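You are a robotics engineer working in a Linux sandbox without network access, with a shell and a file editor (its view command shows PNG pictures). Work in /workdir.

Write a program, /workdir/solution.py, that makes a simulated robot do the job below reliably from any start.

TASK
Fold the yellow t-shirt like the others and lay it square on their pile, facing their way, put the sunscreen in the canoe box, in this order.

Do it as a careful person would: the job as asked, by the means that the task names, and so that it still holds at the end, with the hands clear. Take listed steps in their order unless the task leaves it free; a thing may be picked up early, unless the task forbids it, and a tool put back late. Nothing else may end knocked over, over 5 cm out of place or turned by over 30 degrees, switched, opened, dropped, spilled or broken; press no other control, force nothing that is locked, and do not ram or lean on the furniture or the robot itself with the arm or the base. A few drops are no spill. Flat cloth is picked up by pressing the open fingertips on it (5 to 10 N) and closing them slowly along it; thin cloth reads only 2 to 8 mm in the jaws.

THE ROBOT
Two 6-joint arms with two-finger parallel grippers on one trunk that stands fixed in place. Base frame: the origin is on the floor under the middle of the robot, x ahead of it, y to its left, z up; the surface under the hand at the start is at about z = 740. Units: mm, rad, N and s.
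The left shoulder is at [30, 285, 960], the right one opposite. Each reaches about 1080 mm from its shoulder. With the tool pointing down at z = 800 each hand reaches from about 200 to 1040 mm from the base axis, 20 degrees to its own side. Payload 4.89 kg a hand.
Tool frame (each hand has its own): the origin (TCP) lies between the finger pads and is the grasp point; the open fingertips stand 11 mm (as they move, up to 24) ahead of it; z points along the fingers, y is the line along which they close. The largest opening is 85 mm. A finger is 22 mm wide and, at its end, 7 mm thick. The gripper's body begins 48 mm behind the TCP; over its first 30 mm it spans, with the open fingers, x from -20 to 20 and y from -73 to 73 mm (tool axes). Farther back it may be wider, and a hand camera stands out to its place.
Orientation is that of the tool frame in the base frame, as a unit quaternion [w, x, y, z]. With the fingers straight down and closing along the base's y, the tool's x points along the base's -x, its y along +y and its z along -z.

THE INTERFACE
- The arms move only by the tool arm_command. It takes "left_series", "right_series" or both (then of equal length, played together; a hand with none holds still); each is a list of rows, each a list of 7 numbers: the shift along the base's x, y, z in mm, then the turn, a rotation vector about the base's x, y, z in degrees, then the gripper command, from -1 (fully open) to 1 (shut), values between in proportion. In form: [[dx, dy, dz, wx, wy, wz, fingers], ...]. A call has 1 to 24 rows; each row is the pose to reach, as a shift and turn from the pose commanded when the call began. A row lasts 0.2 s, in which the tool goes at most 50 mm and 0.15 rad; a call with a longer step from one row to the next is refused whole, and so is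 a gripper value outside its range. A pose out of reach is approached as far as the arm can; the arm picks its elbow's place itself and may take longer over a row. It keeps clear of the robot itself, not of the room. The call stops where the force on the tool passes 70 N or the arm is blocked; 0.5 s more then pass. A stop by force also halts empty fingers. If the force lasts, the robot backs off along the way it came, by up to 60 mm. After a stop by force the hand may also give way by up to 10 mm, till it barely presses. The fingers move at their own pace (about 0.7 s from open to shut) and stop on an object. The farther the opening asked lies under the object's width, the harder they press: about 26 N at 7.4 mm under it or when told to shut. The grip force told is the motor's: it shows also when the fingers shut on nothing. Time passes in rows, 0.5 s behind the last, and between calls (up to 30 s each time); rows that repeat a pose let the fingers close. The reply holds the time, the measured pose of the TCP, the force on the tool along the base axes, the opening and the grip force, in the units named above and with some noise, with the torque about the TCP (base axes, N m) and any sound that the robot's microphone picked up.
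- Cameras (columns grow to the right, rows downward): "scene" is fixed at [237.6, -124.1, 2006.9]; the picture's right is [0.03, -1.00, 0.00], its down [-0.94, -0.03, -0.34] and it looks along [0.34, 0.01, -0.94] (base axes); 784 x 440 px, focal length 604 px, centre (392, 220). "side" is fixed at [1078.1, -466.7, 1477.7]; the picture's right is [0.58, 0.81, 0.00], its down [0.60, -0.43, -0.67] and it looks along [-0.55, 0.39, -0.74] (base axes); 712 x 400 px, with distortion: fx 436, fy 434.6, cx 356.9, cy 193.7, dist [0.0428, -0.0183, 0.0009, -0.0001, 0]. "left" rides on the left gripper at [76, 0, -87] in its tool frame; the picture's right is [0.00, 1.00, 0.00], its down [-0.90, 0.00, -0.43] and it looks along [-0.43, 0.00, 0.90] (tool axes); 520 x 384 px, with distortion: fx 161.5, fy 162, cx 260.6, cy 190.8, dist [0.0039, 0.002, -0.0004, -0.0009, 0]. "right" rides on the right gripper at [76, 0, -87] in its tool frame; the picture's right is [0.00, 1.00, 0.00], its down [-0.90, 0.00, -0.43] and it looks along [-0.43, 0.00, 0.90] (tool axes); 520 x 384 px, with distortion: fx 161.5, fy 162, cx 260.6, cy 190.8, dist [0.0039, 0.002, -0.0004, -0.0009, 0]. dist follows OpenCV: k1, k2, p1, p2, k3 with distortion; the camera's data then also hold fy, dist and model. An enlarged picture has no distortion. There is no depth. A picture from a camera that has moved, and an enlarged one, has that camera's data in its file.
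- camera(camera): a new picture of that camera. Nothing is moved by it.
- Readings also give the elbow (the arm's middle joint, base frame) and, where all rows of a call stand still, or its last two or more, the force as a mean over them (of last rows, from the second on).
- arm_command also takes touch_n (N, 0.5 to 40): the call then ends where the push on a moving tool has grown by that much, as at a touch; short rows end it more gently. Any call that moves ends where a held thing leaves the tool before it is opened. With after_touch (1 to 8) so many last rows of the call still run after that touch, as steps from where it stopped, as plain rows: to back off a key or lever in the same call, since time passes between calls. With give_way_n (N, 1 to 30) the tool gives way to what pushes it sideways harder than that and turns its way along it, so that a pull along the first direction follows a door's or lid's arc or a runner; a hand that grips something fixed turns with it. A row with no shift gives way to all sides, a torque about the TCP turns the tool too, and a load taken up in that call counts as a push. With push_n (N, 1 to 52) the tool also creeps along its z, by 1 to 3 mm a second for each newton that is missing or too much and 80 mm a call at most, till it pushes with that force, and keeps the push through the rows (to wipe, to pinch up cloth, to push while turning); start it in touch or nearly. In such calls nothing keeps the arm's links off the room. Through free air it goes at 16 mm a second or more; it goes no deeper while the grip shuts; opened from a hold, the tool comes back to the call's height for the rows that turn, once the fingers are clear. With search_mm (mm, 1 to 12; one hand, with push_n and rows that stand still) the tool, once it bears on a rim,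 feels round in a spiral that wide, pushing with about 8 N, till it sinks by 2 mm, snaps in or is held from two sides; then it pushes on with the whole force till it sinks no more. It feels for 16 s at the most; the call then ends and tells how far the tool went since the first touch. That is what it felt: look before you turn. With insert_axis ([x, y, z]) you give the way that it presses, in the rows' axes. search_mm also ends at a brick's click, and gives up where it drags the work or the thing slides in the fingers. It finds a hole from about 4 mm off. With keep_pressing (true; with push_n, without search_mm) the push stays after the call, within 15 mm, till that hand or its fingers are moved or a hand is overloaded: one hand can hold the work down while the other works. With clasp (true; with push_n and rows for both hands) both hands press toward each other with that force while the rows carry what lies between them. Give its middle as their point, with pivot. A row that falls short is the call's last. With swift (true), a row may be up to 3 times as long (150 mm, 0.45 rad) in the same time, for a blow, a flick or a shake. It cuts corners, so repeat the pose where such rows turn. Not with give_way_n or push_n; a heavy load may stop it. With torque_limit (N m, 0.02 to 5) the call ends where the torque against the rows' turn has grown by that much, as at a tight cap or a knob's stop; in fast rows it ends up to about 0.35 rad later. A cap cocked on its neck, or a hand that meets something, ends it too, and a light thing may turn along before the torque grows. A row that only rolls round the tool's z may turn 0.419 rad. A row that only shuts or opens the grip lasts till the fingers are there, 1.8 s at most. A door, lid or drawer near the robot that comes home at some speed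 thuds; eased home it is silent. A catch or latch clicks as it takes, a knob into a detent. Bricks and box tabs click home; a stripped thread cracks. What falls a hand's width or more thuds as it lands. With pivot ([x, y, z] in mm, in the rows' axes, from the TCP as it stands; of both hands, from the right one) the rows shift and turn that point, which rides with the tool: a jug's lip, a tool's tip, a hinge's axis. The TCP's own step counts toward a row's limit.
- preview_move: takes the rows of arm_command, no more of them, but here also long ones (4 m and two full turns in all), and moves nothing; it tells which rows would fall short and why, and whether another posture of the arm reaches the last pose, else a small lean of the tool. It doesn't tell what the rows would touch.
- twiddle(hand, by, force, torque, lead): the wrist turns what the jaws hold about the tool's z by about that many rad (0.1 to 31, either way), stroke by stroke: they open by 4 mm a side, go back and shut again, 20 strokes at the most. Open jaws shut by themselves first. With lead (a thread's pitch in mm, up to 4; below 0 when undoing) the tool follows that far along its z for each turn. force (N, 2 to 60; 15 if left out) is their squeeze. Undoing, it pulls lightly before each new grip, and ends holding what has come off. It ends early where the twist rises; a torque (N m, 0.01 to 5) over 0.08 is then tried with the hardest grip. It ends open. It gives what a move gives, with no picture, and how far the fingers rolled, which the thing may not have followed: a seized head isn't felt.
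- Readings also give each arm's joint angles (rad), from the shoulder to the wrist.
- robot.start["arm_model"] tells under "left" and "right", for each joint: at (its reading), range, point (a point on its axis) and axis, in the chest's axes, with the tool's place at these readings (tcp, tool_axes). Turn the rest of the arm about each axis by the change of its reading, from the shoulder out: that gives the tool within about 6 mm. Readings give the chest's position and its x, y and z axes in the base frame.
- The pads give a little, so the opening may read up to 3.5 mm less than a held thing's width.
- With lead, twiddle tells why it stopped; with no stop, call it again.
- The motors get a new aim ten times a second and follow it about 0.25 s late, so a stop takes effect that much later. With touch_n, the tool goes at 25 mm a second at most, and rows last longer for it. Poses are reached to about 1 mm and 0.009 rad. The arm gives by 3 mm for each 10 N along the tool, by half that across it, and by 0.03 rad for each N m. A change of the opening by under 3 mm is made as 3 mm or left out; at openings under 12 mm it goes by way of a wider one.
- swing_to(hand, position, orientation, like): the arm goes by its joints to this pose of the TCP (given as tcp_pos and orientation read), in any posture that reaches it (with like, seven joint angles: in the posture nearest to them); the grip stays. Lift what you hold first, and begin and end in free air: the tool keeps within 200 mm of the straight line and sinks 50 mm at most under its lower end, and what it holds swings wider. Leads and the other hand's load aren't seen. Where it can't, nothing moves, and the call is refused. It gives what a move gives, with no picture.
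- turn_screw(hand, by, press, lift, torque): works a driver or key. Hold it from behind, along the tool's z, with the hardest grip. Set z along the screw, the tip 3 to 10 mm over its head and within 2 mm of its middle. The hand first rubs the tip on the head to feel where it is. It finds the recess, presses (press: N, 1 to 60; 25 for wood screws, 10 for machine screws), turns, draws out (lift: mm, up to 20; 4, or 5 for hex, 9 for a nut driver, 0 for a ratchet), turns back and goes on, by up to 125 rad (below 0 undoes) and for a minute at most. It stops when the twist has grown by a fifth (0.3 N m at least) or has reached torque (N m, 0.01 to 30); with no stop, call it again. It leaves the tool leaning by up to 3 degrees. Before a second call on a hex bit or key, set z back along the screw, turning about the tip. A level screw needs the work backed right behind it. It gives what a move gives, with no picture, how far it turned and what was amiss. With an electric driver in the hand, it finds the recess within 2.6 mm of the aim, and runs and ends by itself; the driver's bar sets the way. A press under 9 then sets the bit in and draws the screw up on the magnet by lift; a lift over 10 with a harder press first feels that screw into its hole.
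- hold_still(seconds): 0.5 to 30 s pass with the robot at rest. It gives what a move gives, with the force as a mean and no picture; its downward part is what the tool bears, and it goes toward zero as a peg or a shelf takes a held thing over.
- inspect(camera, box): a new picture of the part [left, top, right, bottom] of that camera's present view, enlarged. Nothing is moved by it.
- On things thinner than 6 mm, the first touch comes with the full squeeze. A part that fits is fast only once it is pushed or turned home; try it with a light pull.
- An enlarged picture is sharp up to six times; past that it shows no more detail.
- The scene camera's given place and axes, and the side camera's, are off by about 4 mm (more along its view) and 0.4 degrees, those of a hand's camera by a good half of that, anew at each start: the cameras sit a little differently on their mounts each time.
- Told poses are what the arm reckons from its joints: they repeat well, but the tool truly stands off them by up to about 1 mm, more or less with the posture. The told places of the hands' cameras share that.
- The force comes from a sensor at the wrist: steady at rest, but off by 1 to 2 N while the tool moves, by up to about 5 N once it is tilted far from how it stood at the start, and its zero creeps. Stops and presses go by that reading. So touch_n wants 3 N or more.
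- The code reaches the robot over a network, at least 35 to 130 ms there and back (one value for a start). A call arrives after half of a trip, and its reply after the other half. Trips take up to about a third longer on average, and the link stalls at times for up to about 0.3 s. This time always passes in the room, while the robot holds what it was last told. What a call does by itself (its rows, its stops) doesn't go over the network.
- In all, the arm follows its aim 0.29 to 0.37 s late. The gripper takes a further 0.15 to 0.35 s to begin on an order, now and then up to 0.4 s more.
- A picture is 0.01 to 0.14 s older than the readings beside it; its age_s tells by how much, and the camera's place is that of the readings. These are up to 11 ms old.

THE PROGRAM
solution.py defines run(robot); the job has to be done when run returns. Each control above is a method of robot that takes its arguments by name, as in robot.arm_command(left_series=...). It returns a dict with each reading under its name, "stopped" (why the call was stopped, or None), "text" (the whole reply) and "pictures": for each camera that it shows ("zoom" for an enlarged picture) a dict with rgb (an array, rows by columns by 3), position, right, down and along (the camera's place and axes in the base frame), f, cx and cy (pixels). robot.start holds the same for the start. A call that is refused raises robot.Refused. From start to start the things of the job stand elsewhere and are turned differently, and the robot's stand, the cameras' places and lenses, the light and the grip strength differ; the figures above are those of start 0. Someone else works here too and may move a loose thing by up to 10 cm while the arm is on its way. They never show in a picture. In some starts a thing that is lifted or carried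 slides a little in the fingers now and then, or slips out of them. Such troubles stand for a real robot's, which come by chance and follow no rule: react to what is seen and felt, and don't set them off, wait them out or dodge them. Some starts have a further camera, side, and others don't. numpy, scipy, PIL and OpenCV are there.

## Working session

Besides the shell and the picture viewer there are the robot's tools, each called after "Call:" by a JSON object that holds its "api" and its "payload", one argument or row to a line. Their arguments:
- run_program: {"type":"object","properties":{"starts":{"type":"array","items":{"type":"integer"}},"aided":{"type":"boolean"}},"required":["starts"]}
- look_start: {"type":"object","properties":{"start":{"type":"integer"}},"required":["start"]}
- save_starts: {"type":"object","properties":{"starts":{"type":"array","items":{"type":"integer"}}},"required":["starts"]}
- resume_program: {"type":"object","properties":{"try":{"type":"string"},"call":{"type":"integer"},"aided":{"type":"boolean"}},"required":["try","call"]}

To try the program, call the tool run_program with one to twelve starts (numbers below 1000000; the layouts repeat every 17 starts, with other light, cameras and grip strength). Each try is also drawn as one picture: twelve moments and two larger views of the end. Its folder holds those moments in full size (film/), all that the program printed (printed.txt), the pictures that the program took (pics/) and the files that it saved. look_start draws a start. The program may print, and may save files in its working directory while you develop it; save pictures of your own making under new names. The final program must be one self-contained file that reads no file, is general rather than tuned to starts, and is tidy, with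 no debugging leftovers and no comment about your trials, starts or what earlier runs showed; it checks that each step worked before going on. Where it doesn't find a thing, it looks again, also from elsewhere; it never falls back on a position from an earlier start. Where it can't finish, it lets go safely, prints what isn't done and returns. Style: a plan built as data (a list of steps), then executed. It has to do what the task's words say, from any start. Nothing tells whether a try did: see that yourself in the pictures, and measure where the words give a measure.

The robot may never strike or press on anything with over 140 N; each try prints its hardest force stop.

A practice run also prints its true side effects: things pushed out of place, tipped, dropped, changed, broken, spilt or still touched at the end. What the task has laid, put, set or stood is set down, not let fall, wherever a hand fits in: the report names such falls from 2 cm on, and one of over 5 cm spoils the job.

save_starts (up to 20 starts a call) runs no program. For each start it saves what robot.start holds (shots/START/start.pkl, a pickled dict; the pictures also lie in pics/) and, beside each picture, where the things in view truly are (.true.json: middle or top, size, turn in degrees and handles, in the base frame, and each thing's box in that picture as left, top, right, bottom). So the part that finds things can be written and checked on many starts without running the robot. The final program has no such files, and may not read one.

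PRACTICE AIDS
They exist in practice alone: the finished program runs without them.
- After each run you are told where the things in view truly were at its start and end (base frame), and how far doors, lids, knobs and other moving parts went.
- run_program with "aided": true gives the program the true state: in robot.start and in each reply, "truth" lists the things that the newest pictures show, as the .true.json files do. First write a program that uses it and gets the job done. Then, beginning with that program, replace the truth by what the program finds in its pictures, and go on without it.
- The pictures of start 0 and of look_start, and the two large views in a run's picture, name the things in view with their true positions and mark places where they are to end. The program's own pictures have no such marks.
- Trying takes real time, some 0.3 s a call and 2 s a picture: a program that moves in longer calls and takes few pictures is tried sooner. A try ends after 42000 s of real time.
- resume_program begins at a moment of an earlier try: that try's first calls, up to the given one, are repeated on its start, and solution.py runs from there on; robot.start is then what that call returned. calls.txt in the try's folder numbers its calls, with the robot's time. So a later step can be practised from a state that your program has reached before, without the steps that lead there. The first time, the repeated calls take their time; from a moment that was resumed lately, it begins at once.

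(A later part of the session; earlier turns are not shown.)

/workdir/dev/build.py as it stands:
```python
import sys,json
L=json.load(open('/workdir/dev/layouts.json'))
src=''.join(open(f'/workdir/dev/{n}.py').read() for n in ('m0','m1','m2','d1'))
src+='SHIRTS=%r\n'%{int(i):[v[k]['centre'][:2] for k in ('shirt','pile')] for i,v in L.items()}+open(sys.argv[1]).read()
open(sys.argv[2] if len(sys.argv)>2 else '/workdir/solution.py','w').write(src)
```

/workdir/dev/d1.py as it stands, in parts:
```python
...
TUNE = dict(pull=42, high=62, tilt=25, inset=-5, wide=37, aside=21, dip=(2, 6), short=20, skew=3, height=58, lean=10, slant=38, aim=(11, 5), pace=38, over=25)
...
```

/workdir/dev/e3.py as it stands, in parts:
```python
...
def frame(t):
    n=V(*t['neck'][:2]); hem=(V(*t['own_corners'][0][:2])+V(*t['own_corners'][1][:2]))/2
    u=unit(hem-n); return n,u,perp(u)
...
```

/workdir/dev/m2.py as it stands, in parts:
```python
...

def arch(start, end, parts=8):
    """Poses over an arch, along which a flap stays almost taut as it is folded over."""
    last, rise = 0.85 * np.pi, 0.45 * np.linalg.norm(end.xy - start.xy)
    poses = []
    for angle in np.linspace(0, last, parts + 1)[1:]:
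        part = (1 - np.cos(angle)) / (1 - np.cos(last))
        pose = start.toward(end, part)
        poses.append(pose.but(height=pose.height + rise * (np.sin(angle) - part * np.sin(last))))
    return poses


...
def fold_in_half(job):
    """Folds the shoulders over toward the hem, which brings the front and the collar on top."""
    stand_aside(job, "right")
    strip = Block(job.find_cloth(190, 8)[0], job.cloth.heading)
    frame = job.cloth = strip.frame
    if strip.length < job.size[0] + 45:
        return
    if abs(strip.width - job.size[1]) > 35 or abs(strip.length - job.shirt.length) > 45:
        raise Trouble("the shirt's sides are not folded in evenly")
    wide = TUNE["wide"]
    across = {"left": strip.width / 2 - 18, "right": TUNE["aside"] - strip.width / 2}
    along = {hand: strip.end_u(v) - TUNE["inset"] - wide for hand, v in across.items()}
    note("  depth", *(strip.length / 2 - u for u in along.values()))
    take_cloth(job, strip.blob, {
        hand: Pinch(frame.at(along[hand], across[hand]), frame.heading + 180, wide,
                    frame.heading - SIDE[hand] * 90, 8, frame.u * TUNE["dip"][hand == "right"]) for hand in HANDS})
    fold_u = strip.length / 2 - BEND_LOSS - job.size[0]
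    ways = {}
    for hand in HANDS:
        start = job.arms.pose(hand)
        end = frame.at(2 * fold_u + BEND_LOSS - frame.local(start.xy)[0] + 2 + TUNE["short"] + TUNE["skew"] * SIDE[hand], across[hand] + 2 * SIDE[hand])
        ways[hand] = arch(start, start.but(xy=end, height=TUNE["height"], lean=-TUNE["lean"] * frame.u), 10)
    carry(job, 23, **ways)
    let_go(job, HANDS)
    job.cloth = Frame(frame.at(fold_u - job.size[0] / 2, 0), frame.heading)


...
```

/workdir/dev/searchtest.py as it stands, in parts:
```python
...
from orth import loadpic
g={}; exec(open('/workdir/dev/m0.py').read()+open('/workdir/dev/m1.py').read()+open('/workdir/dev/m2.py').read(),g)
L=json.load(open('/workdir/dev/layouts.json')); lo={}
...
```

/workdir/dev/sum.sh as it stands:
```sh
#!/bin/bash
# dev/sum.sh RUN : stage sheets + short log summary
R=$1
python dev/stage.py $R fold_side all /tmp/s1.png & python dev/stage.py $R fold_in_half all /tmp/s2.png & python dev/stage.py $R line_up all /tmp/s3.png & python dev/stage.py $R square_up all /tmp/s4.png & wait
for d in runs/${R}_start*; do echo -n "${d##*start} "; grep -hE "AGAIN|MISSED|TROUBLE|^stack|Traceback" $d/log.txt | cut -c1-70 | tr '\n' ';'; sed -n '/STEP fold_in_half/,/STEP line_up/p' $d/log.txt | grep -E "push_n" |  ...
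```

```bash
cd /workdir; cp dev/m2.py dev/m2_019.py; dev/sum.sh 019
```

```text
286281 stack [-0.6, 1.3] union [3.4, -0.0] 228.6 195.2 -1.1;w3.4 g15 w4.9 g10 
34015 stack [0.6, 5.0] union [0.4, 0.7] 235.1 182.6 -1.9;w4.3 g29 w3.1 g29 
401136 MISSED right;stack [1.0, -2.5] union [-7.1, -4.1] 236.9 186.8 -0.4;w4.6 g30 w6.5 g4 w4.6 g18 
592226 MISSED right;stack [1.2, -9.3] union [2.2, -7.7] 222.7 190.9 1.7;w4.3 g37 w5.6 g7 w2.8 g38 
695674 stack [1.4, 10.7] union [2.7, 7.8] 226.8 185.7 -3.9;w5.2 g21 w2.3 g12 
728138 stack [5.9, 3.9] union [3.9, 1.9] 233.9 185.9 -1.4;w4.4 g30 w6.0 g6 
770939 stack [3.3, -12.8] union [1.1, -11.1] 222.4 189.1 0.8;w3.6 g32 w2.4 g10 
826023 stack [7.6, -4.9] union [6.7, -5.1] 228.0 186.2 1.5;w4.4 g37 w3.5 g6 
828123 stack [5.9, -2.0] union [7.0, -5.3] 228.9 191.2 2.7;w4.0 g30 w3.5 g5 
887626 stack [8.6, 2.6] union [6.6, -2.3] 230.6 187.1 4.8;w7.9 g4 w2.4 g12 
937957 stack [-0.8, -3.3] union [2.6, -3.0] 233.0 191.8 0.6;w6.0 g8 w2.0 g7 
939242 stack [-5.4, 3.2] union [-4.5, 1.6] 238.0 185.8 -0.5;w4.3 g9 w3.6 g32 
```

View /tmp/s4.png

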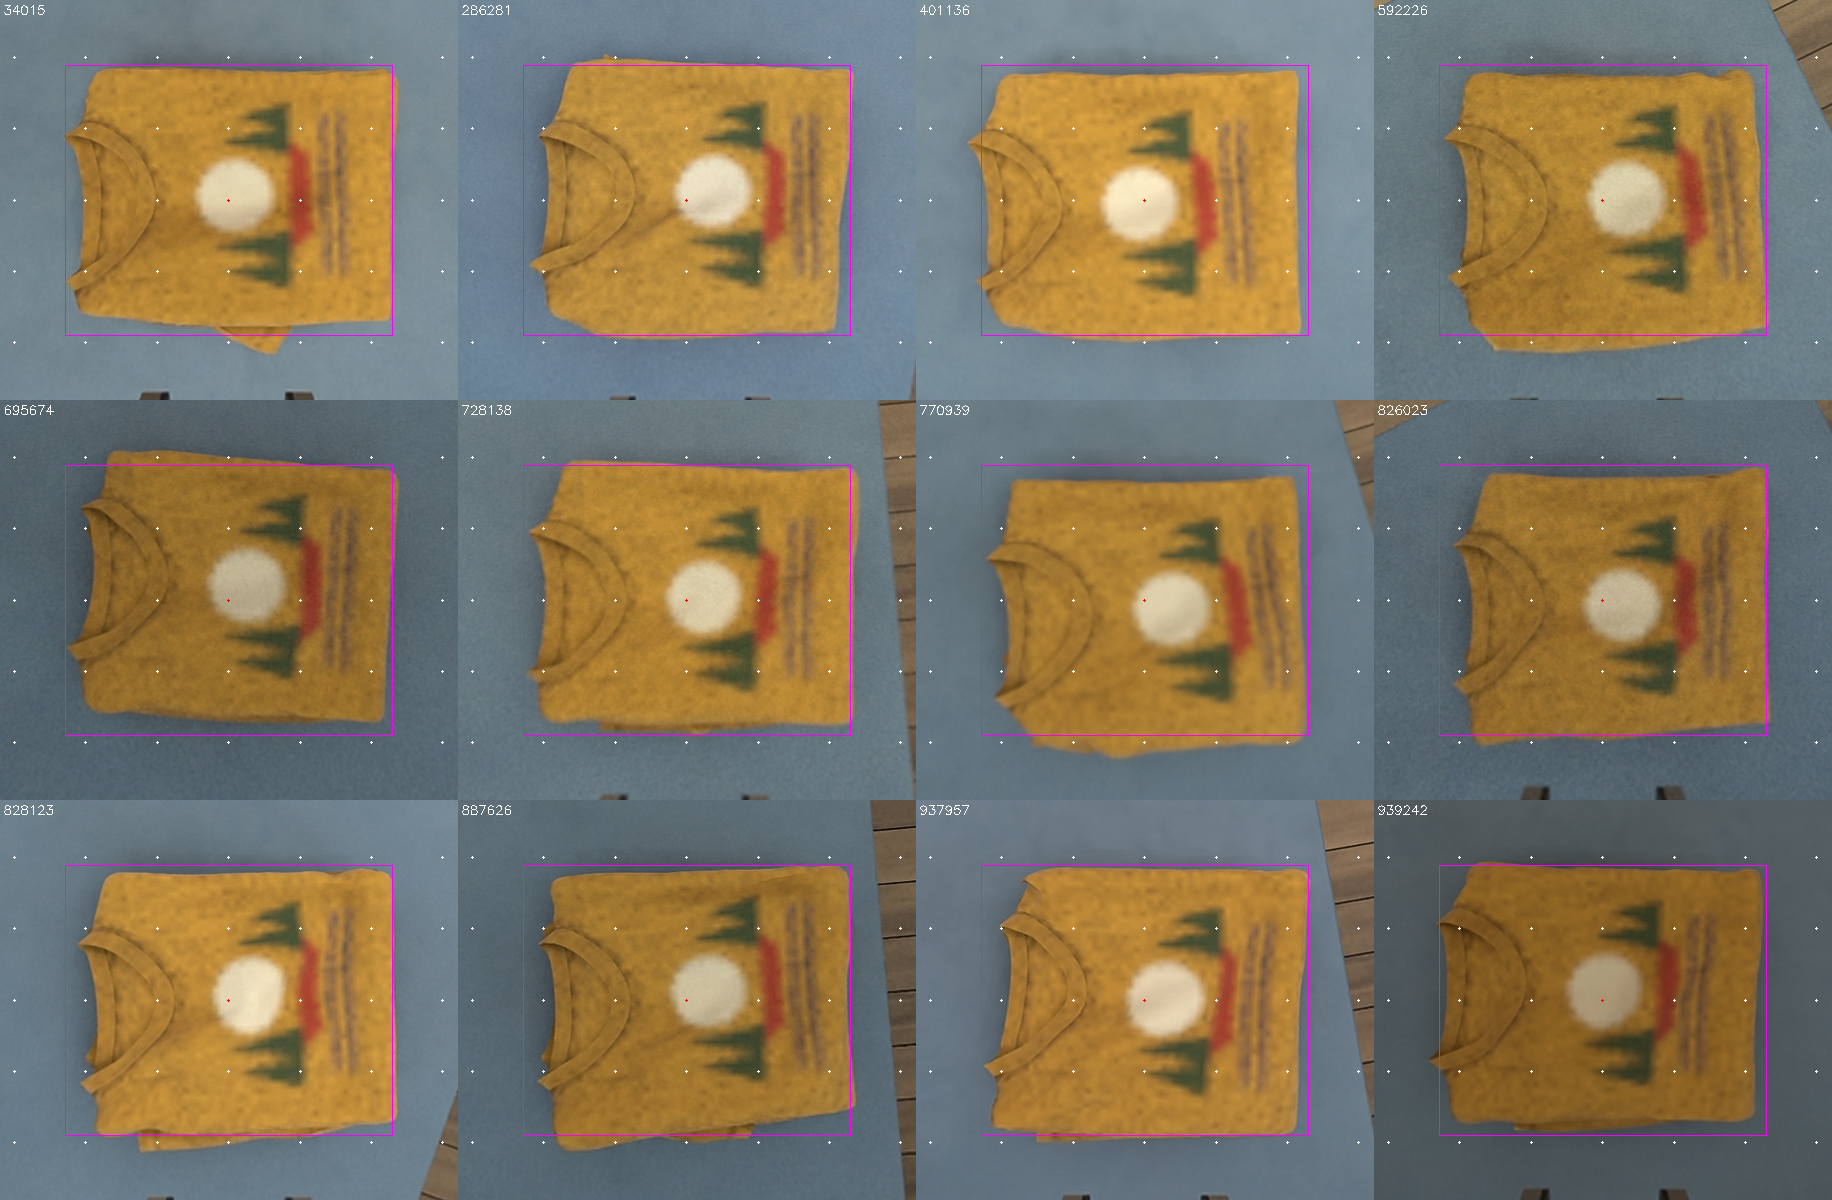

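View /tmp/s2.png

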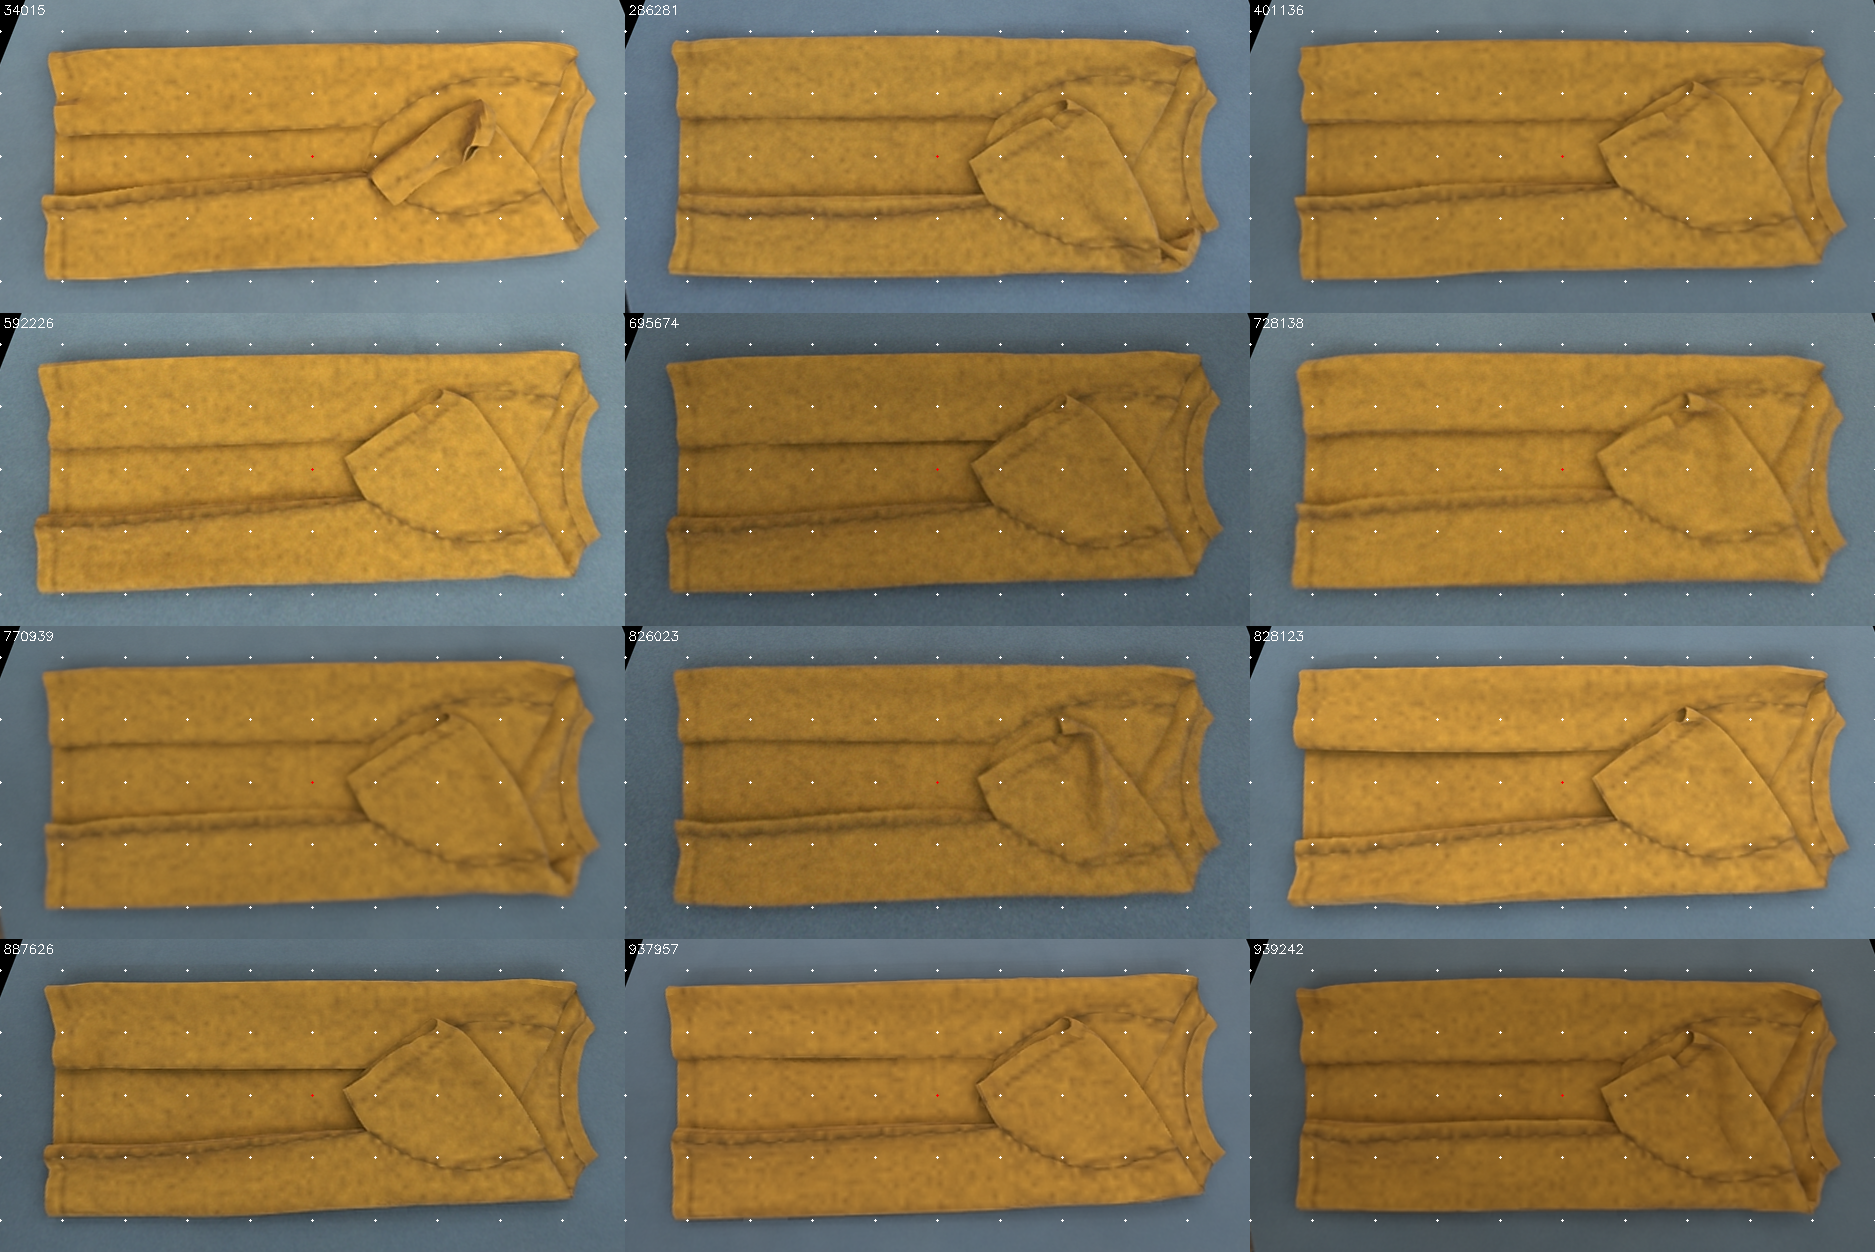

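View /tmp/s3.png

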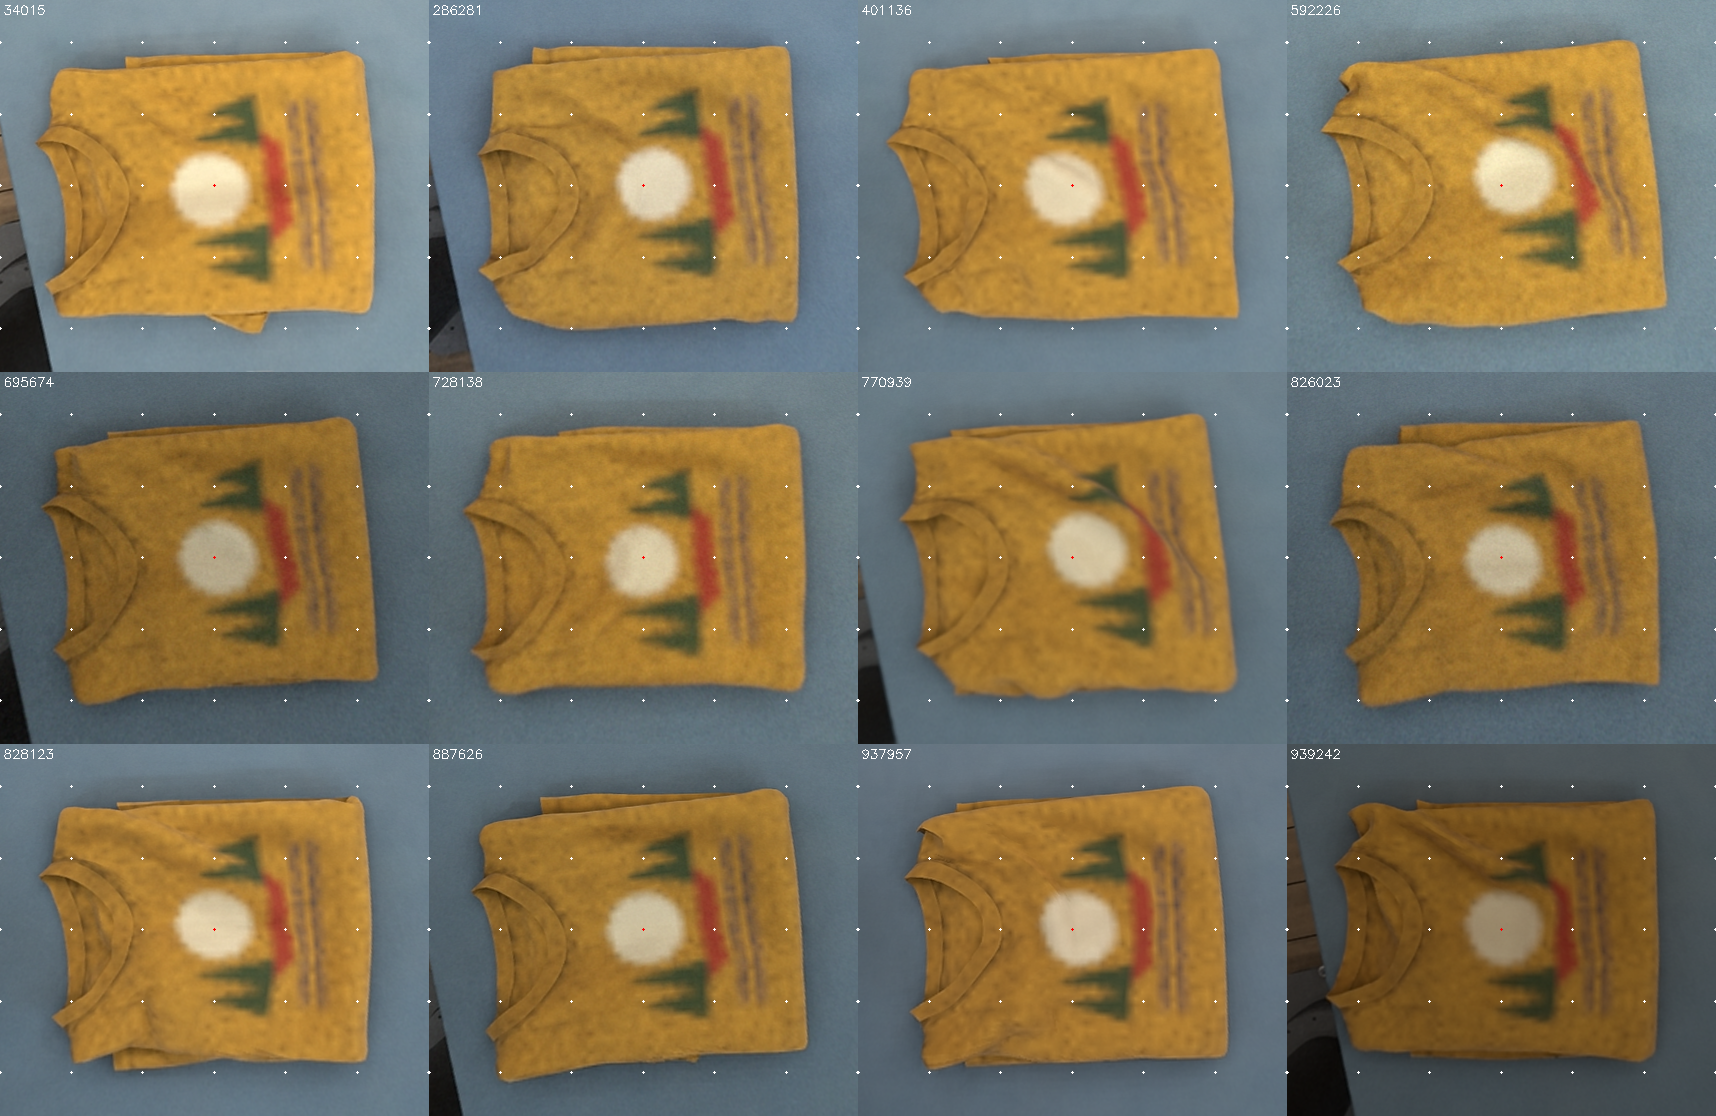

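```bash
cd /workdir; python - <<'EOF'
def rep(a,b):
    global s
    assert s.count(a)==1,(s.count(a),a); s=s.replace(a,b)
p='/workdir/dev/m2.py'; s=open(p).read()
rep('def arch(start, end, parts=8):','def arch(start, end, parts=8, rise=0.45, sag=0):')
rep('last, rise = 0.85 * np.pi, 0.45 * np.linalg.norm','last, rise = 0.85 * np.pi, rise * np.linalg.norm')
rep('''rise * (np.sin(angle) - part * np.sin(last))))''','''rise * (np.sin(angle) - part * np.sin(last))
                              - sag * np.interp(part, [0.5, 0.8, 0.92, 1], [0, 1, 0.85, 0])))''')
rep('''* frame.u), 10)''','''* frame.u), 10, TUNE["rise"], TUNE["sag"])''')
open(p,'w').write(s)
p='/workdir/dev/d1.py'; s=open(p).read(); rep('over=25','over=25, rise=.45, sag=0'); open(p,'w').write(s)
import random; random.seed(6)
print([17*random.randrange(100,58000)+l for l in (0,1,2,3,5,7,8,10,12,13,14,15)])
EOF
cat > dev/b7.py <<'EOF'
A=dict(sag=27); B=dict(sag=45); C=dict(rise=.33,sag=25)
VARIANTS={0:A,3:A,8:A,13:A,1:B,5:B,10:B,14:B,2:C,7:C,12:C,15:C}
EOF
python dev/build.py dev/b7.py /tmp/sol.py; timeout 560 python dev/world.py /tmp/sol.py "[10,2]" | grep -v from; python dev/build.py dev/b7.py
```

```text
[885564, 640986, 917441, 91463, 542084, 850891, 293173, 42731, 2205, 163893, 740160, 655110]
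The shirt lies folded on the pile, and the sunscreen is in the canoe box.
10
   t=151
   {('turn_over', 'gap'): (22.0, 'e1e2/w0w1'), ('fold_in_half', 'gap'): (16.88, 'w0w1/w1w2')}
The shirt lies folded on the pile, and the sunscreen is in the canoe box.
2
   t=147
   {('fold_in_half', 'gap'): (21.96, 'w0w1/w1w2')}
```

Call:
{"api": "run_program", "payload": {
  "starts": [885564,640986,917441,91463,542084,850891,293173,42731,2205,163893,740160,655110]
}}

```text
start 885564: the program ran to its end; ended at 187 s after 95 calls; force stops 0; side effects: none; picture: runs/020_start885564/film.png
truly, at the start (base frame, mm): yellow t-shirt middle [712.0, 75.0, 742.0], its own corners (two of the hem, then the upper outer ends) [[932.0, -106.0, 742.0], [954.0, 226.0, 742.0], [614.0, 335.0, 743.0], [581.0, -169.0, 743.0]], the middle of its top edge [509.0, 89.0, 742.0], 100% lying open; sunscreen middle [809.0, -384.0, 789.0], turned 96.0 degrees; camp box top [642.0, -328.0, 744.0], turned 67.0 degrees; canoe box middle [642.0, -328.0, 767.0], turned 67.0 degrees
truly, at the end (base frame, mm): yellow t-shirt middle [740.0, 503.0, 793.0], its own corners (two of the hem, then the upper outer ends) [[662.0, 427.0, 790.0], [646.0, 501.0, 791.0], [705.0, 449.0, 799.0], [792.0, 455.0, 790.0]], the middle of its top edge [627.0, 478.0, 783.0], 29% lying open; sunscreen middle [644.0, -327.0, 793.0], turned 95.0 degrees; camp box top [642.0, -328.0, 744.0], turned 67.0 degrees; canoe box middle [642.0, -328.0, 767.0], turned 67.0 degrees; folded yellow t-shirt middle [720.0, 508.0, 771.0], turned 103.0 degrees; folded yellow t-shirt middle [721.0, 499.0, 750.0], turned 100.0 degrees
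The shirt lies folded on the pile, and the sunscreen is in the canoe box.

start 640986: the program ran to its end; ended at 195 s after 96 calls; force stops 0; side effects: none; picture: runs/020_start640986/film.png
truly, at the start (base frame, mm): yellow t-shirt middle [757.0, 36.0, 742.0], its own corners (two of the hem, then the upper outer ends) [[993.0, -125.0, 742.0], [984.0, 208.0, 742.0], [636.0, 285.0, 743.0], [649.0, -219.0, 743.0]], the middle of its top edge [554.0, 31.0, 742.0], 100% lying open; sunscreen middle [861.0, -320.0, 789.0], turned 175.0 degrees; camp box top [640.0, -336.0, 744.0], turned 116.0 degrees; canoe box middle [640.0, -336.0, 767.0], turned 116.0 degrees
truly, at the end (base frame, mm): yellow t-shirt middle [848.0, 483.0, 793.0], its own corners (two of the hem, then the upper outer ends) [[778.0, 435.0, 792.0], [781.0, 505.0, 788.0], [804.0, 437.0, 806.0], [843.0, 427.0, 790.0]], the middle of its top edge [724.0, 455.0, 783.0], 30% lying open; sunscreen middle [641.0, -337.0, 793.0], turned 176.0 degrees; camp box top [640.0, -336.0, 744.0], turned 116.0 degrees; canoe box middle [640.0, -336.0, 767.0], turned 116.0 degrees; folded yellow t-shirt middle [827.0, 484.0, 771.0], turned 98.0 degrees; folded yellow t-shirt middle [827.0, 475.0, 750.0], turned 96.0 degrees
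The shirt lies folded on the pile, and the sunscreen is in the canoe box.

start 917441: the program ran to its end; ended at 196 s after 100 calls; force stops 0; side effects: none; picture: runs/020_start917441/film.png
truly, at the start (base frame, mm): yellow t-shirt middle [623.0, 131.0, 742.0], its own corners (two of the hem, then the upper outer ends) [[851.0, -40.0, 742.0], [858.0, 293.0, 742.0], [513.0, 386.0, 743.0], [503.0, -119.0, 743.0]], the middle of its top edge [420.0, 135.0, 742.0], 100% lying open; sunscreen middle [871.0, -297.0, 789.0], turned -50.0 degrees; camp box top [648.0, -282.0, 744.0], turned 84.0 degrees; canoe box middle [648.0, -282.0, 767.0], turned 84.0 degrees; folded yellow t-shirt middle [732.0, 560.0, 771.0], turned 109.0 degrees; folded yellow t-shirt middle [734.0, 554.0, 750.0], turned 106.0 degrees
truly, at the end (base frame, mm): yellow t-shirt middle [747.0, 564.0, 794.0], its own corners (two of the hem, then the upper outer ends) [[672.0, 500.0, 790.0], [670.0, 559.0, 788.0], [721.0, 504.0, 796.0], [739.0, 561.0, 787.0]], the middle of its top edge [642.0, 521.0, 783.0], 28% lying open; sunscreen middle [652.0, -281.0, 793.0], turned -51.0 degrees; camp box top [648.0, -282.0, 744.0], turned 84.0 degrees; canoe box middle [648.0, -282.0, 767.0], turned 84.0 degrees; folded yellow t-shirt middle [732.0, 560.0, 771.0], turned 109.0 degrees; folded yellow t-shirt middle [734.0, 554.0, 750.0], turned 106.0 degrees
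The shirt lies folded on the pile, and the sunscreen is in the canoe box.

start 91463: the program ran to its end; ended at 188 s after 99 calls; force stops 0; side effects: none; picture: runs/020_start91463/film.png
truly, at the start (base frame, mm): yellow t-shirt middle [680.0, 74.0, 742.0], its own corners (two of the hem, then the upper outer ends) [[928.0, -66.0, 742.0], [892.0, 265.0, 742.0], [539.0, 313.0, 743.0], [593.0, -189.0, 743.0]], the middle of its top edge [478.0, 52.0, 742.0], 100% lying open; sunscreen middle [845.0, -298.0, 789.0], turned -3.0 degrees; camp box top [583.0, -265.0, 744.0], turned 168.0 degrees; canoe box middle [583.0, -265.0, 767.0], turned 168.0 degrees
truly, at the end (base frame, mm): yellow t-shirt middle [683.0, 511.0, 794.0], its own corners (two of the hem, then the upper outer ends) [[593.0, 462.0, 791.0], [587.0, 524.0, 789.0], [650.0, 460.0, 801.0], [707.0, 501.0, 794.0]], the middle of its top edge [568.0, 485.0, 783.0], 28% lying open; sunscreen middle [583.0, -262.0, 793.0], turned -3.0 degrees; canoe box middle [583.0, -265.0, 767.0], turned 168.0 degrees; folded yellow t-shirt middle [666.0, 519.0, 771.0], turned 98.0 degrees; folded yellow t-shirt middle [666.0, 511.0, 750.0], turned 95.0 degrees
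The shirt lies folded on the pile, and the sunscreen is in the canoe box.

start 542084: the program ran to its end; ended at 187 s after 96 calls; force stops 0; side effects: none; picture: runs/020_start542084/film.png
truly, at the start (base frame, mm): yellow t-shirt middle [761.0, 128.0, 742.0], its own corners (two of the hem, then the upper outer ends) [[992.0, -39.0, 742.0], [993.0, 294.0, 742.0], [647.0, 381.0, 743.0], [646.0, -124.0, 743.0]], the middle of its top edge [558.0, 128.0, 742.0], 100% lying open; sunscreen middle [857.0, -145.0, 789.0], turned 126.0 degrees; camp box top [749.0, -275.0, 744.0], turned 82.0 degrees; canoe box middle [749.0, -275.0, 767.0], turned 82.0 degrees; folded yellow t-shirt middle [823.0, 571.0, 771.0], turned 84.0 degrees; folded yellow t-shirt middle [825.0, 573.0, 750.0], turned 82.0 degrees
truly, at the end (base frame, mm): yellow t-shirt middle [837.0, 564.0, 794.0], its own corners (two of the hem, then the upper outer ends) [[749.0, 542.0, 792.0], [762.0, 603.0, 795.0], [791.0, 520.0, 807.0], [844.0, 505.0, 789.0]], the middle of its top edge [718.0, 573.0, 783.0], 27% lying open; sunscreen middle [746.0, -271.0, 793.0], turned 126.0 degrees; camp box top [749.0, -275.0, 744.0], turned 82.0 degrees; canoe box middle [749.0, -275.0, 767.0], turned 82.0 degrees; folded yellow t-shirt middle [823.0, 571.0, 771.0], turned 84.0 degrees; folded yellow t-shirt middle [825.0, 573.0, 750.0], turned 82.0 degrees
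The shirt lies folded on the pile, and the sunscreen is in the canoe box.

start 850891: the program ran to its end; ended at 191 s after 96 calls; force stops 0; side effects: none; picture: runs/020_start850891/film.png
truly, at the start (base frame, mm): yellow t-shirt middle [711.0, 76.0, 742.0], its own corners (two of the hem, then the upper outer ends) [[942.0, -91.0, 742.0], [943.0, 242.0, 742.0], [597.0, 328.0, 743.0], [596.0, -176.0, 743.0]], the middle of its top edge [508.0, 76.0, 742.0], 100% lying open; sunscreen middle [862.0, -310.0, 789.0], turned 86.0 degrees; camp box top [722.0, -338.0, 744.0], turned 57.0 degrees; canoe box middle [722.0, -338.0, 767.0], turned 57.0 degrees; folded yellow t-shirt middle [749.0, 481.0, 771.0], turned 89.0 degrees; folded yellow t-shirt middle [751.0, 480.0, 750.0], turned 87.0 degrees
truly, at the end (base frame, mm): yellow t-shirt middle [768.0, 475.0, 793.0], its own corners (two of the hem, then the upper outer ends) [[682.0, 424.0, 790.0], [687.0, 494.0, 789.0], [727.0, 415.0, 798.0], [736.0, 519.0, 790.0]], the middle of its top edge [650.0, 469.0, 783.0], 28% lying open; sunscreen middle [727.0, -338.0, 793.0], turned 86.0 degrees; camp box top [722.0, -338.0, 744.0], turned 57.0 degrees; canoe box middle [722.0, -338.0, 767.0], turned 57.0 degrees; folded yellow t-shirt middle [749.0, 481.0, 771.0], turned 89.0 degrees; folded yellow t-shirt middle [751.0, 480.0, 750.0], turned 87.0 degrees
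The shirt lies folded on the pile, and the sunscreen is in the canoe box.

start 293173: the program ran to its end; ended at 186 s after 95 calls; force stops 0; side effects: none; picture: runs/020_start293173/film.png
truly, at the start (base frame, mm): yellow t-shirt middle [659.0, 127.0, 742.0], its own corners (two of the hem, then the upper outer ends) [[887.0, -45.0, 742.0], [894.0, 288.0, 742.0], [550.0, 382.0, 743.0], [539.0, -123.0, 743.0]], the middle of its top edge [456.0, 132.0, 742.0], 100% lying open; sunscreen middle [814.0, -218.0, 789.0], turned -75.0 degrees; camp box top [642.0, -264.0, 744.0], turned 53.0 degrees; canoe box middle [642.0, -264.0, 767.0], turned 53.0 degrees; folded yellow t-shirt middle [775.0, 550.0, 771.0], turned 96.0 degrees; folded yellow t-shirt middle [775.0, 543.0, 750.0], turned 93.0 degrees
truly, at the end (base frame, mm): yellow t-shirt middle [796.0, 549.0, 793.0], its own corners (two of the hem, then the upper outer ends) [[720.0, 498.0, 792.0], [734.0, 562.0, 788.0], [747.0, 492.0, 802.0], [799.0, 498.0, 789.0]], the middle of its top edge [670.0, 538.0, 783.0], 29% lying open; sunscreen middle [643.0, -261.0, 793.0], turned -75.0 degrees; camp box top [642.0, -264.0, 744.0], turned 53.0 degrees; canoe box middle [642.0, -264.0, 767.0], turned 53.0 degrees; folded yellow t-shirt middle [775.0, 550.0, 771.0], turned 96.0 degrees; folded yellow t-shirt middle [775.0, 543.0, 750.0], turned 93.0 degrees
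The shirt lies folded on the pile, and the sunscreen is in the canoe box.

start 42731: the program ran to its end; ended at 201 s after 105 calls; force stops 0; side effects: none; picture: runs/020_start42731/film.png
truly, at the start (base frame, mm): yellow t-shirt middle [701.0, 140.0, 742.0], its own corners (two of the hem, then the upper outer ends) [[927.0, -34.0, 742.0], [938.0, 299.0, 742.0], [595.0, 396.0, 743.0], [578.0, -108.0, 743.0]], the middle of its top edge [498.0, 147.0, 742.0], 100% lying open; sunscreen middle [830.0, -222.0, 789.0], turned 8.0 degrees; camp box top [686.0, -182.0, 744.0], turned 99.0 degrees; canoe box middle [686.0, -182.0, 767.0], turned 99.0 degrees; folded yellow t-shirt middle [708.0, 589.0, 771.0], turned 62.0 degrees; folded yellow t-shirt middle [710.0, 581.0, 750.0], turned 60.0 degrees
truly, at the end (base frame, mm): yellow t-shirt middle [721.0, 577.0, 794.0], its own corners (two of the hem, then the upper outer ends) [[613.0, 579.0, 791.0], [633.0, 621.0, 789.0], [665.0, 578.0, 788.0], [773.0, 512.0, 805.0]], the middle of its top edge [621.0, 637.0, 793.0], 28% lying open; sunscreen middle [690.0, -182.0, 793.0], turned 8.0 degrees; camp box top [686.0, -182.0, 744.0], turned 99.0 degrees; canoe box middle [686.0, -182.0, 767.0], turned 99.0 degrees; folded yellow t-shirt middle [708.0, 589.0, 771.0], turned 62.0 degrees; folded yellow t-shirt middle [710.0, 581.0, 750.0], turned 60.0 degrees
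The shirt lies folded on the pile, and the sunscreen is in the canoe box.

start 2205: the program ran to its end; ended at 192 s after 95 calls; force stops 0; side effects: none; picture: runs/020_start2205/film.png
truly, at the start (base frame, mm): yellow t-shirt middle [752.0, 120.0, 742.0], its own corners (two of the hem, then the upper outer ends) [[975.0, -58.0, 742.0], [992.0, 275.0, 742.0], [650.0, 378.0, 743.0], [625.0, -126.0, 743.0]], the middle of its top edge [549.0, 131.0, 742.0], 100% lying open; sunscreen middle [898.0, -146.0, 789.0], turned -101.0 degrees; camp box top [782.0, -200.0, 744.0], turned 93.0 degrees; canoe box middle [782.0, -200.0, 767.0], turned 93.0 degrees; folded yellow t-shirt middle [749.0, 552.0, 771.0], turned 81.0 degrees; folded yellow t-shirt middle [751.0, 554.0, 750.0], turned 78.0 degrees
truly, at the end (base frame, mm): yellow t-shirt middle [763.0, 553.0, 793.0], its own corners (two of the hem, then the upper outer ends) [[673.0, 534.0, 790.0], [695.0, 599.0, 790.0], [713.0, 513.0, 801.0], [748.0, 609.0, 790.0]], the middle of its top edge [644.0, 571.0, 783.0], 29% lying open; sunscreen middle [778.0, -200.0, 793.0], turned -100.0 degrees; camp box top [782.0, -200.0, 744.0], turned 93.0 degrees; canoe box middle [782.0, -200.0, 767.0], turned 93.0 degrees; folded yellow t-shirt middle [749.0, 552.0, 771.0], turned 81.0 degrees; folded yellow t-shirt middle [751.0, 554.0, 750.0], turned 78.0 degrees
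The shirt lies folded on the pile, and the sunscreen is in the canoe box.

start 163893: the program ran to its end; ended at 180 s after 96 calls; force stops 0; side effects: none; picture: runs/020_start163893/film.png
truly, at the start (base frame, mm): yellow t-shirt middle [721.0, 121.0, 742.0], its own corners (two of the hem, then the upper outer ends) [[961.0, -33.0, 742.0], [943.0, 299.0, 742.0], [593.0, 367.0, 743.0], [620.0, -137.0, 743.0]], the middle of its top edge [518.0, 110.0, 742.0], 100% lying open; sunscreen middle [915.0, -194.0, 789.0], turned 93.0 degrees; camp box top [713.0, -243.0, 744.0], turned 86.0 degrees; canoe box middle [713.0, -243.0, 767.0], turned 86.0 degrees; folded yellow t-shirt middle [775.0, 541.0, 771.0], turned 86.0 degrees; folded yellow t-shirt middle [777.0, 542.0, 750.0], turned 83.0 degrees
truly, at the end (base frame, mm): yellow t-shirt middle [788.0, 532.0, 794.0], its own corners (two of the hem, then the upper outer ends) [[697.0, 492.0, 792.0], [709.0, 568.0, 788.0], [739.0, 497.0, 808.0], [806.0, 467.0, 793.0]], the middle of its top edge [671.0, 535.0, 783.0], 29% lying open; sunscreen middle [711.0, -240.0, 793.0], turned 94.0 degrees; camp box top [713.0, -243.0, 744.0], turned 86.0 degrees; canoe box middle [713.0, -243.0, 767.0], turned 86.0 degrees; folded yellow t-shirt middle [777.0, 542.0, 771.0], turned 86.0 degrees; folded yellow t-shirt middle [777.0, 542.0, 750.0], turned 83.0 degrees
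The shirt lies folded on the pile, and the sunscreen is in the canoe box.

start 740160: the program ran to its end; ended at 197 s after 96 calls; force stops 0; side effects: none; picture: runs/020_start740160/film.png
truly, at the start (base frame, mm): yellow t-shirt middle [621.0, 131.0, 742.0], its own corners (two of the hem, then the upper outer ends) [[853.0, -35.0, 742.0], [852.0, 298.0, 742.0], [505.0, 383.0, 743.0], [507.0, -122.0, 743.0]], the middle of its top edge [418.0, 130.0, 742.0], 100% lying open; sunscreen middle [790.0, -114.0, 789.0], turned 151.0 degrees; camp box top [562.0, -265.0, 744.0], turned 116.0 degrees; canoe box middle [562.0, -265.0, 767.0], turned 116.0 degrees; folded yellow t-shirt middle [751.0, 578.0, 771.0], turned 63.0 degrees; folded yellow t-shirt middle [753.0, 569.0, 750.0], turned 61.0 degrees
truly, at the end (base frame, mm): yellow t-shirt middle [765.0, 565.0, 794.0], its own corners (two of the hem, then the upper outer ends) [[672.0, 566.0, 790.0], [708.0, 618.0, 794.0], [699.0, 536.0, 802.0], [734.0, 520.0, 790.0]], the middle of its top edge [660.0, 619.0, 783.0], 28% lying open; sunscreen middle [561.0, -265.0, 793.0], turned 152.0 degrees; camp box top [562.0, -265.0, 744.0], turned 116.0 degrees; canoe box middle [562.0, -265.0, 767.0], turned 116.0 degrees; folded yellow t-shirt middle [752.0, 578.0, 771.0], turned 63.0 degrees; folded yellow t-shirt middle [753.0, 569.0, 750.0], turned 61.0 degrees
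The shirt lies folded on the pile, and the sunscreen is in the canoe box.

start 655110: the program ran to its end; ended at 187 s after 95 calls; force stops 0; side effects: none; picture: runs/020_start655110/film.png
truly, at the start (base frame, mm): yellow t-shirt middle [778.0, 130.0, 742.0], its own corners (two of the hem, then the upper outer ends) [[1003.0, -45.0, 742.0], [1015.0, 288.0, 742.0], [672.0, 387.0, 743.0], [654.0, -118.0, 743.0]], the middle of its top edge [575.0, 138.0, 742.0], 100% lying open; sunscreen middle [800.0, -82.0, 789.0], turned 87.0 degrees; camp box top [928.0, -329.0, 744.0], turned 95.0 degrees
truly, at the end (base frame, mm): yellow t-shirt middle [762.0, 563.0, 793.0], its own corners (two of the hem, then the upper outer ends) [[683.0, 500.0, 791.0], [685.0, 553.0, 792.0], [725.0, 499.0, 797.0], [743.0, 605.0, 790.0]], the middle of its top edge [655.0, 524.0, 783.0], 27% lying open; sunscreen middle [926.0, -331.0, 793.0], turned 86.0 degrees; camp box top [928.0, -329.0, 744.0], turned 95.0 degrees; canoe box middle [928.0, -329.0, 767.0], turned 95.0 degrees; folded yellow t-shirt middle [742.0, 559.0, 771.0], turned 103.0 degrees; folded yellow t-shirt middle [743.0, 550.0, 750.0], turned 100.0 degrees
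The shirt lies folded on the pile, and the sunscreen is in the canoe box.
```

```bash
cd /workdir; dev/sum.sh 020
```

```text
163893 stack [1.3, -4.6] union [0.3, -5.7] 225.1 189.7 1.0;w5.5 g7 w4.9 g5 
2205 stack [2.6, 8.0] union [2.4, 6.0] 227.7 181.7 -3.0;w4.3 g29 w3.5 g29 
293173 stack [3.4, 6.9] union [2.1, 1.4] 237.0 184.1 -2.2;w5.7 g14 w4.1 g23 
42731 stack [0.1, -16.4] union [-0.2, -1.2] 218.8 189.1 -0.1;stack [1.4, -4.0] union [1.3, -0.3] 220.7 188.0 -1.4;w5.7 g6 w2.7 g7 
542084 stack [6.8, 7.8] union [4.7, 3.5] 232.8 176.5 2.9;w4.9 g26 w7.6 g8 
640986 stack [-0.6, -1.7] union [2.8, -1.4] 236.8 188.1 -0.1;w4.8 g21 w4.5 g11 
655110 stack [3.3, 0.5] union [8.9, -0.3] 221.1 178.4 2.9;w5.5 g14 w2.5 g20 
740160 stack [6.7, 7.7] union [6.7, 5.0] 230.3 177.6 1.2;w6.8 g7 w4.4 g11 
850891 stack [3.0, 0.0] union [3.4, -3.4] 224.6 182.9 2.9;w4.3 g26 w3.6 g8 
885564 stack [3.3, -3.5] union [4.2, -6.1] 225.3 194.4 2.2;w4.8 g28 w4.0 g4 
91463 stack [4.9, -9.3] union [3.2, -8.5] 223.3 190.8 2.2;w3.1 g43 w2.4 g19 
917441 MISSED right;stack [2.8, 4.0] union [7.3, -0.0] 223.9 182.3 0.3;w3.9 g13 w1.6 g44 w6.2 g6 
```

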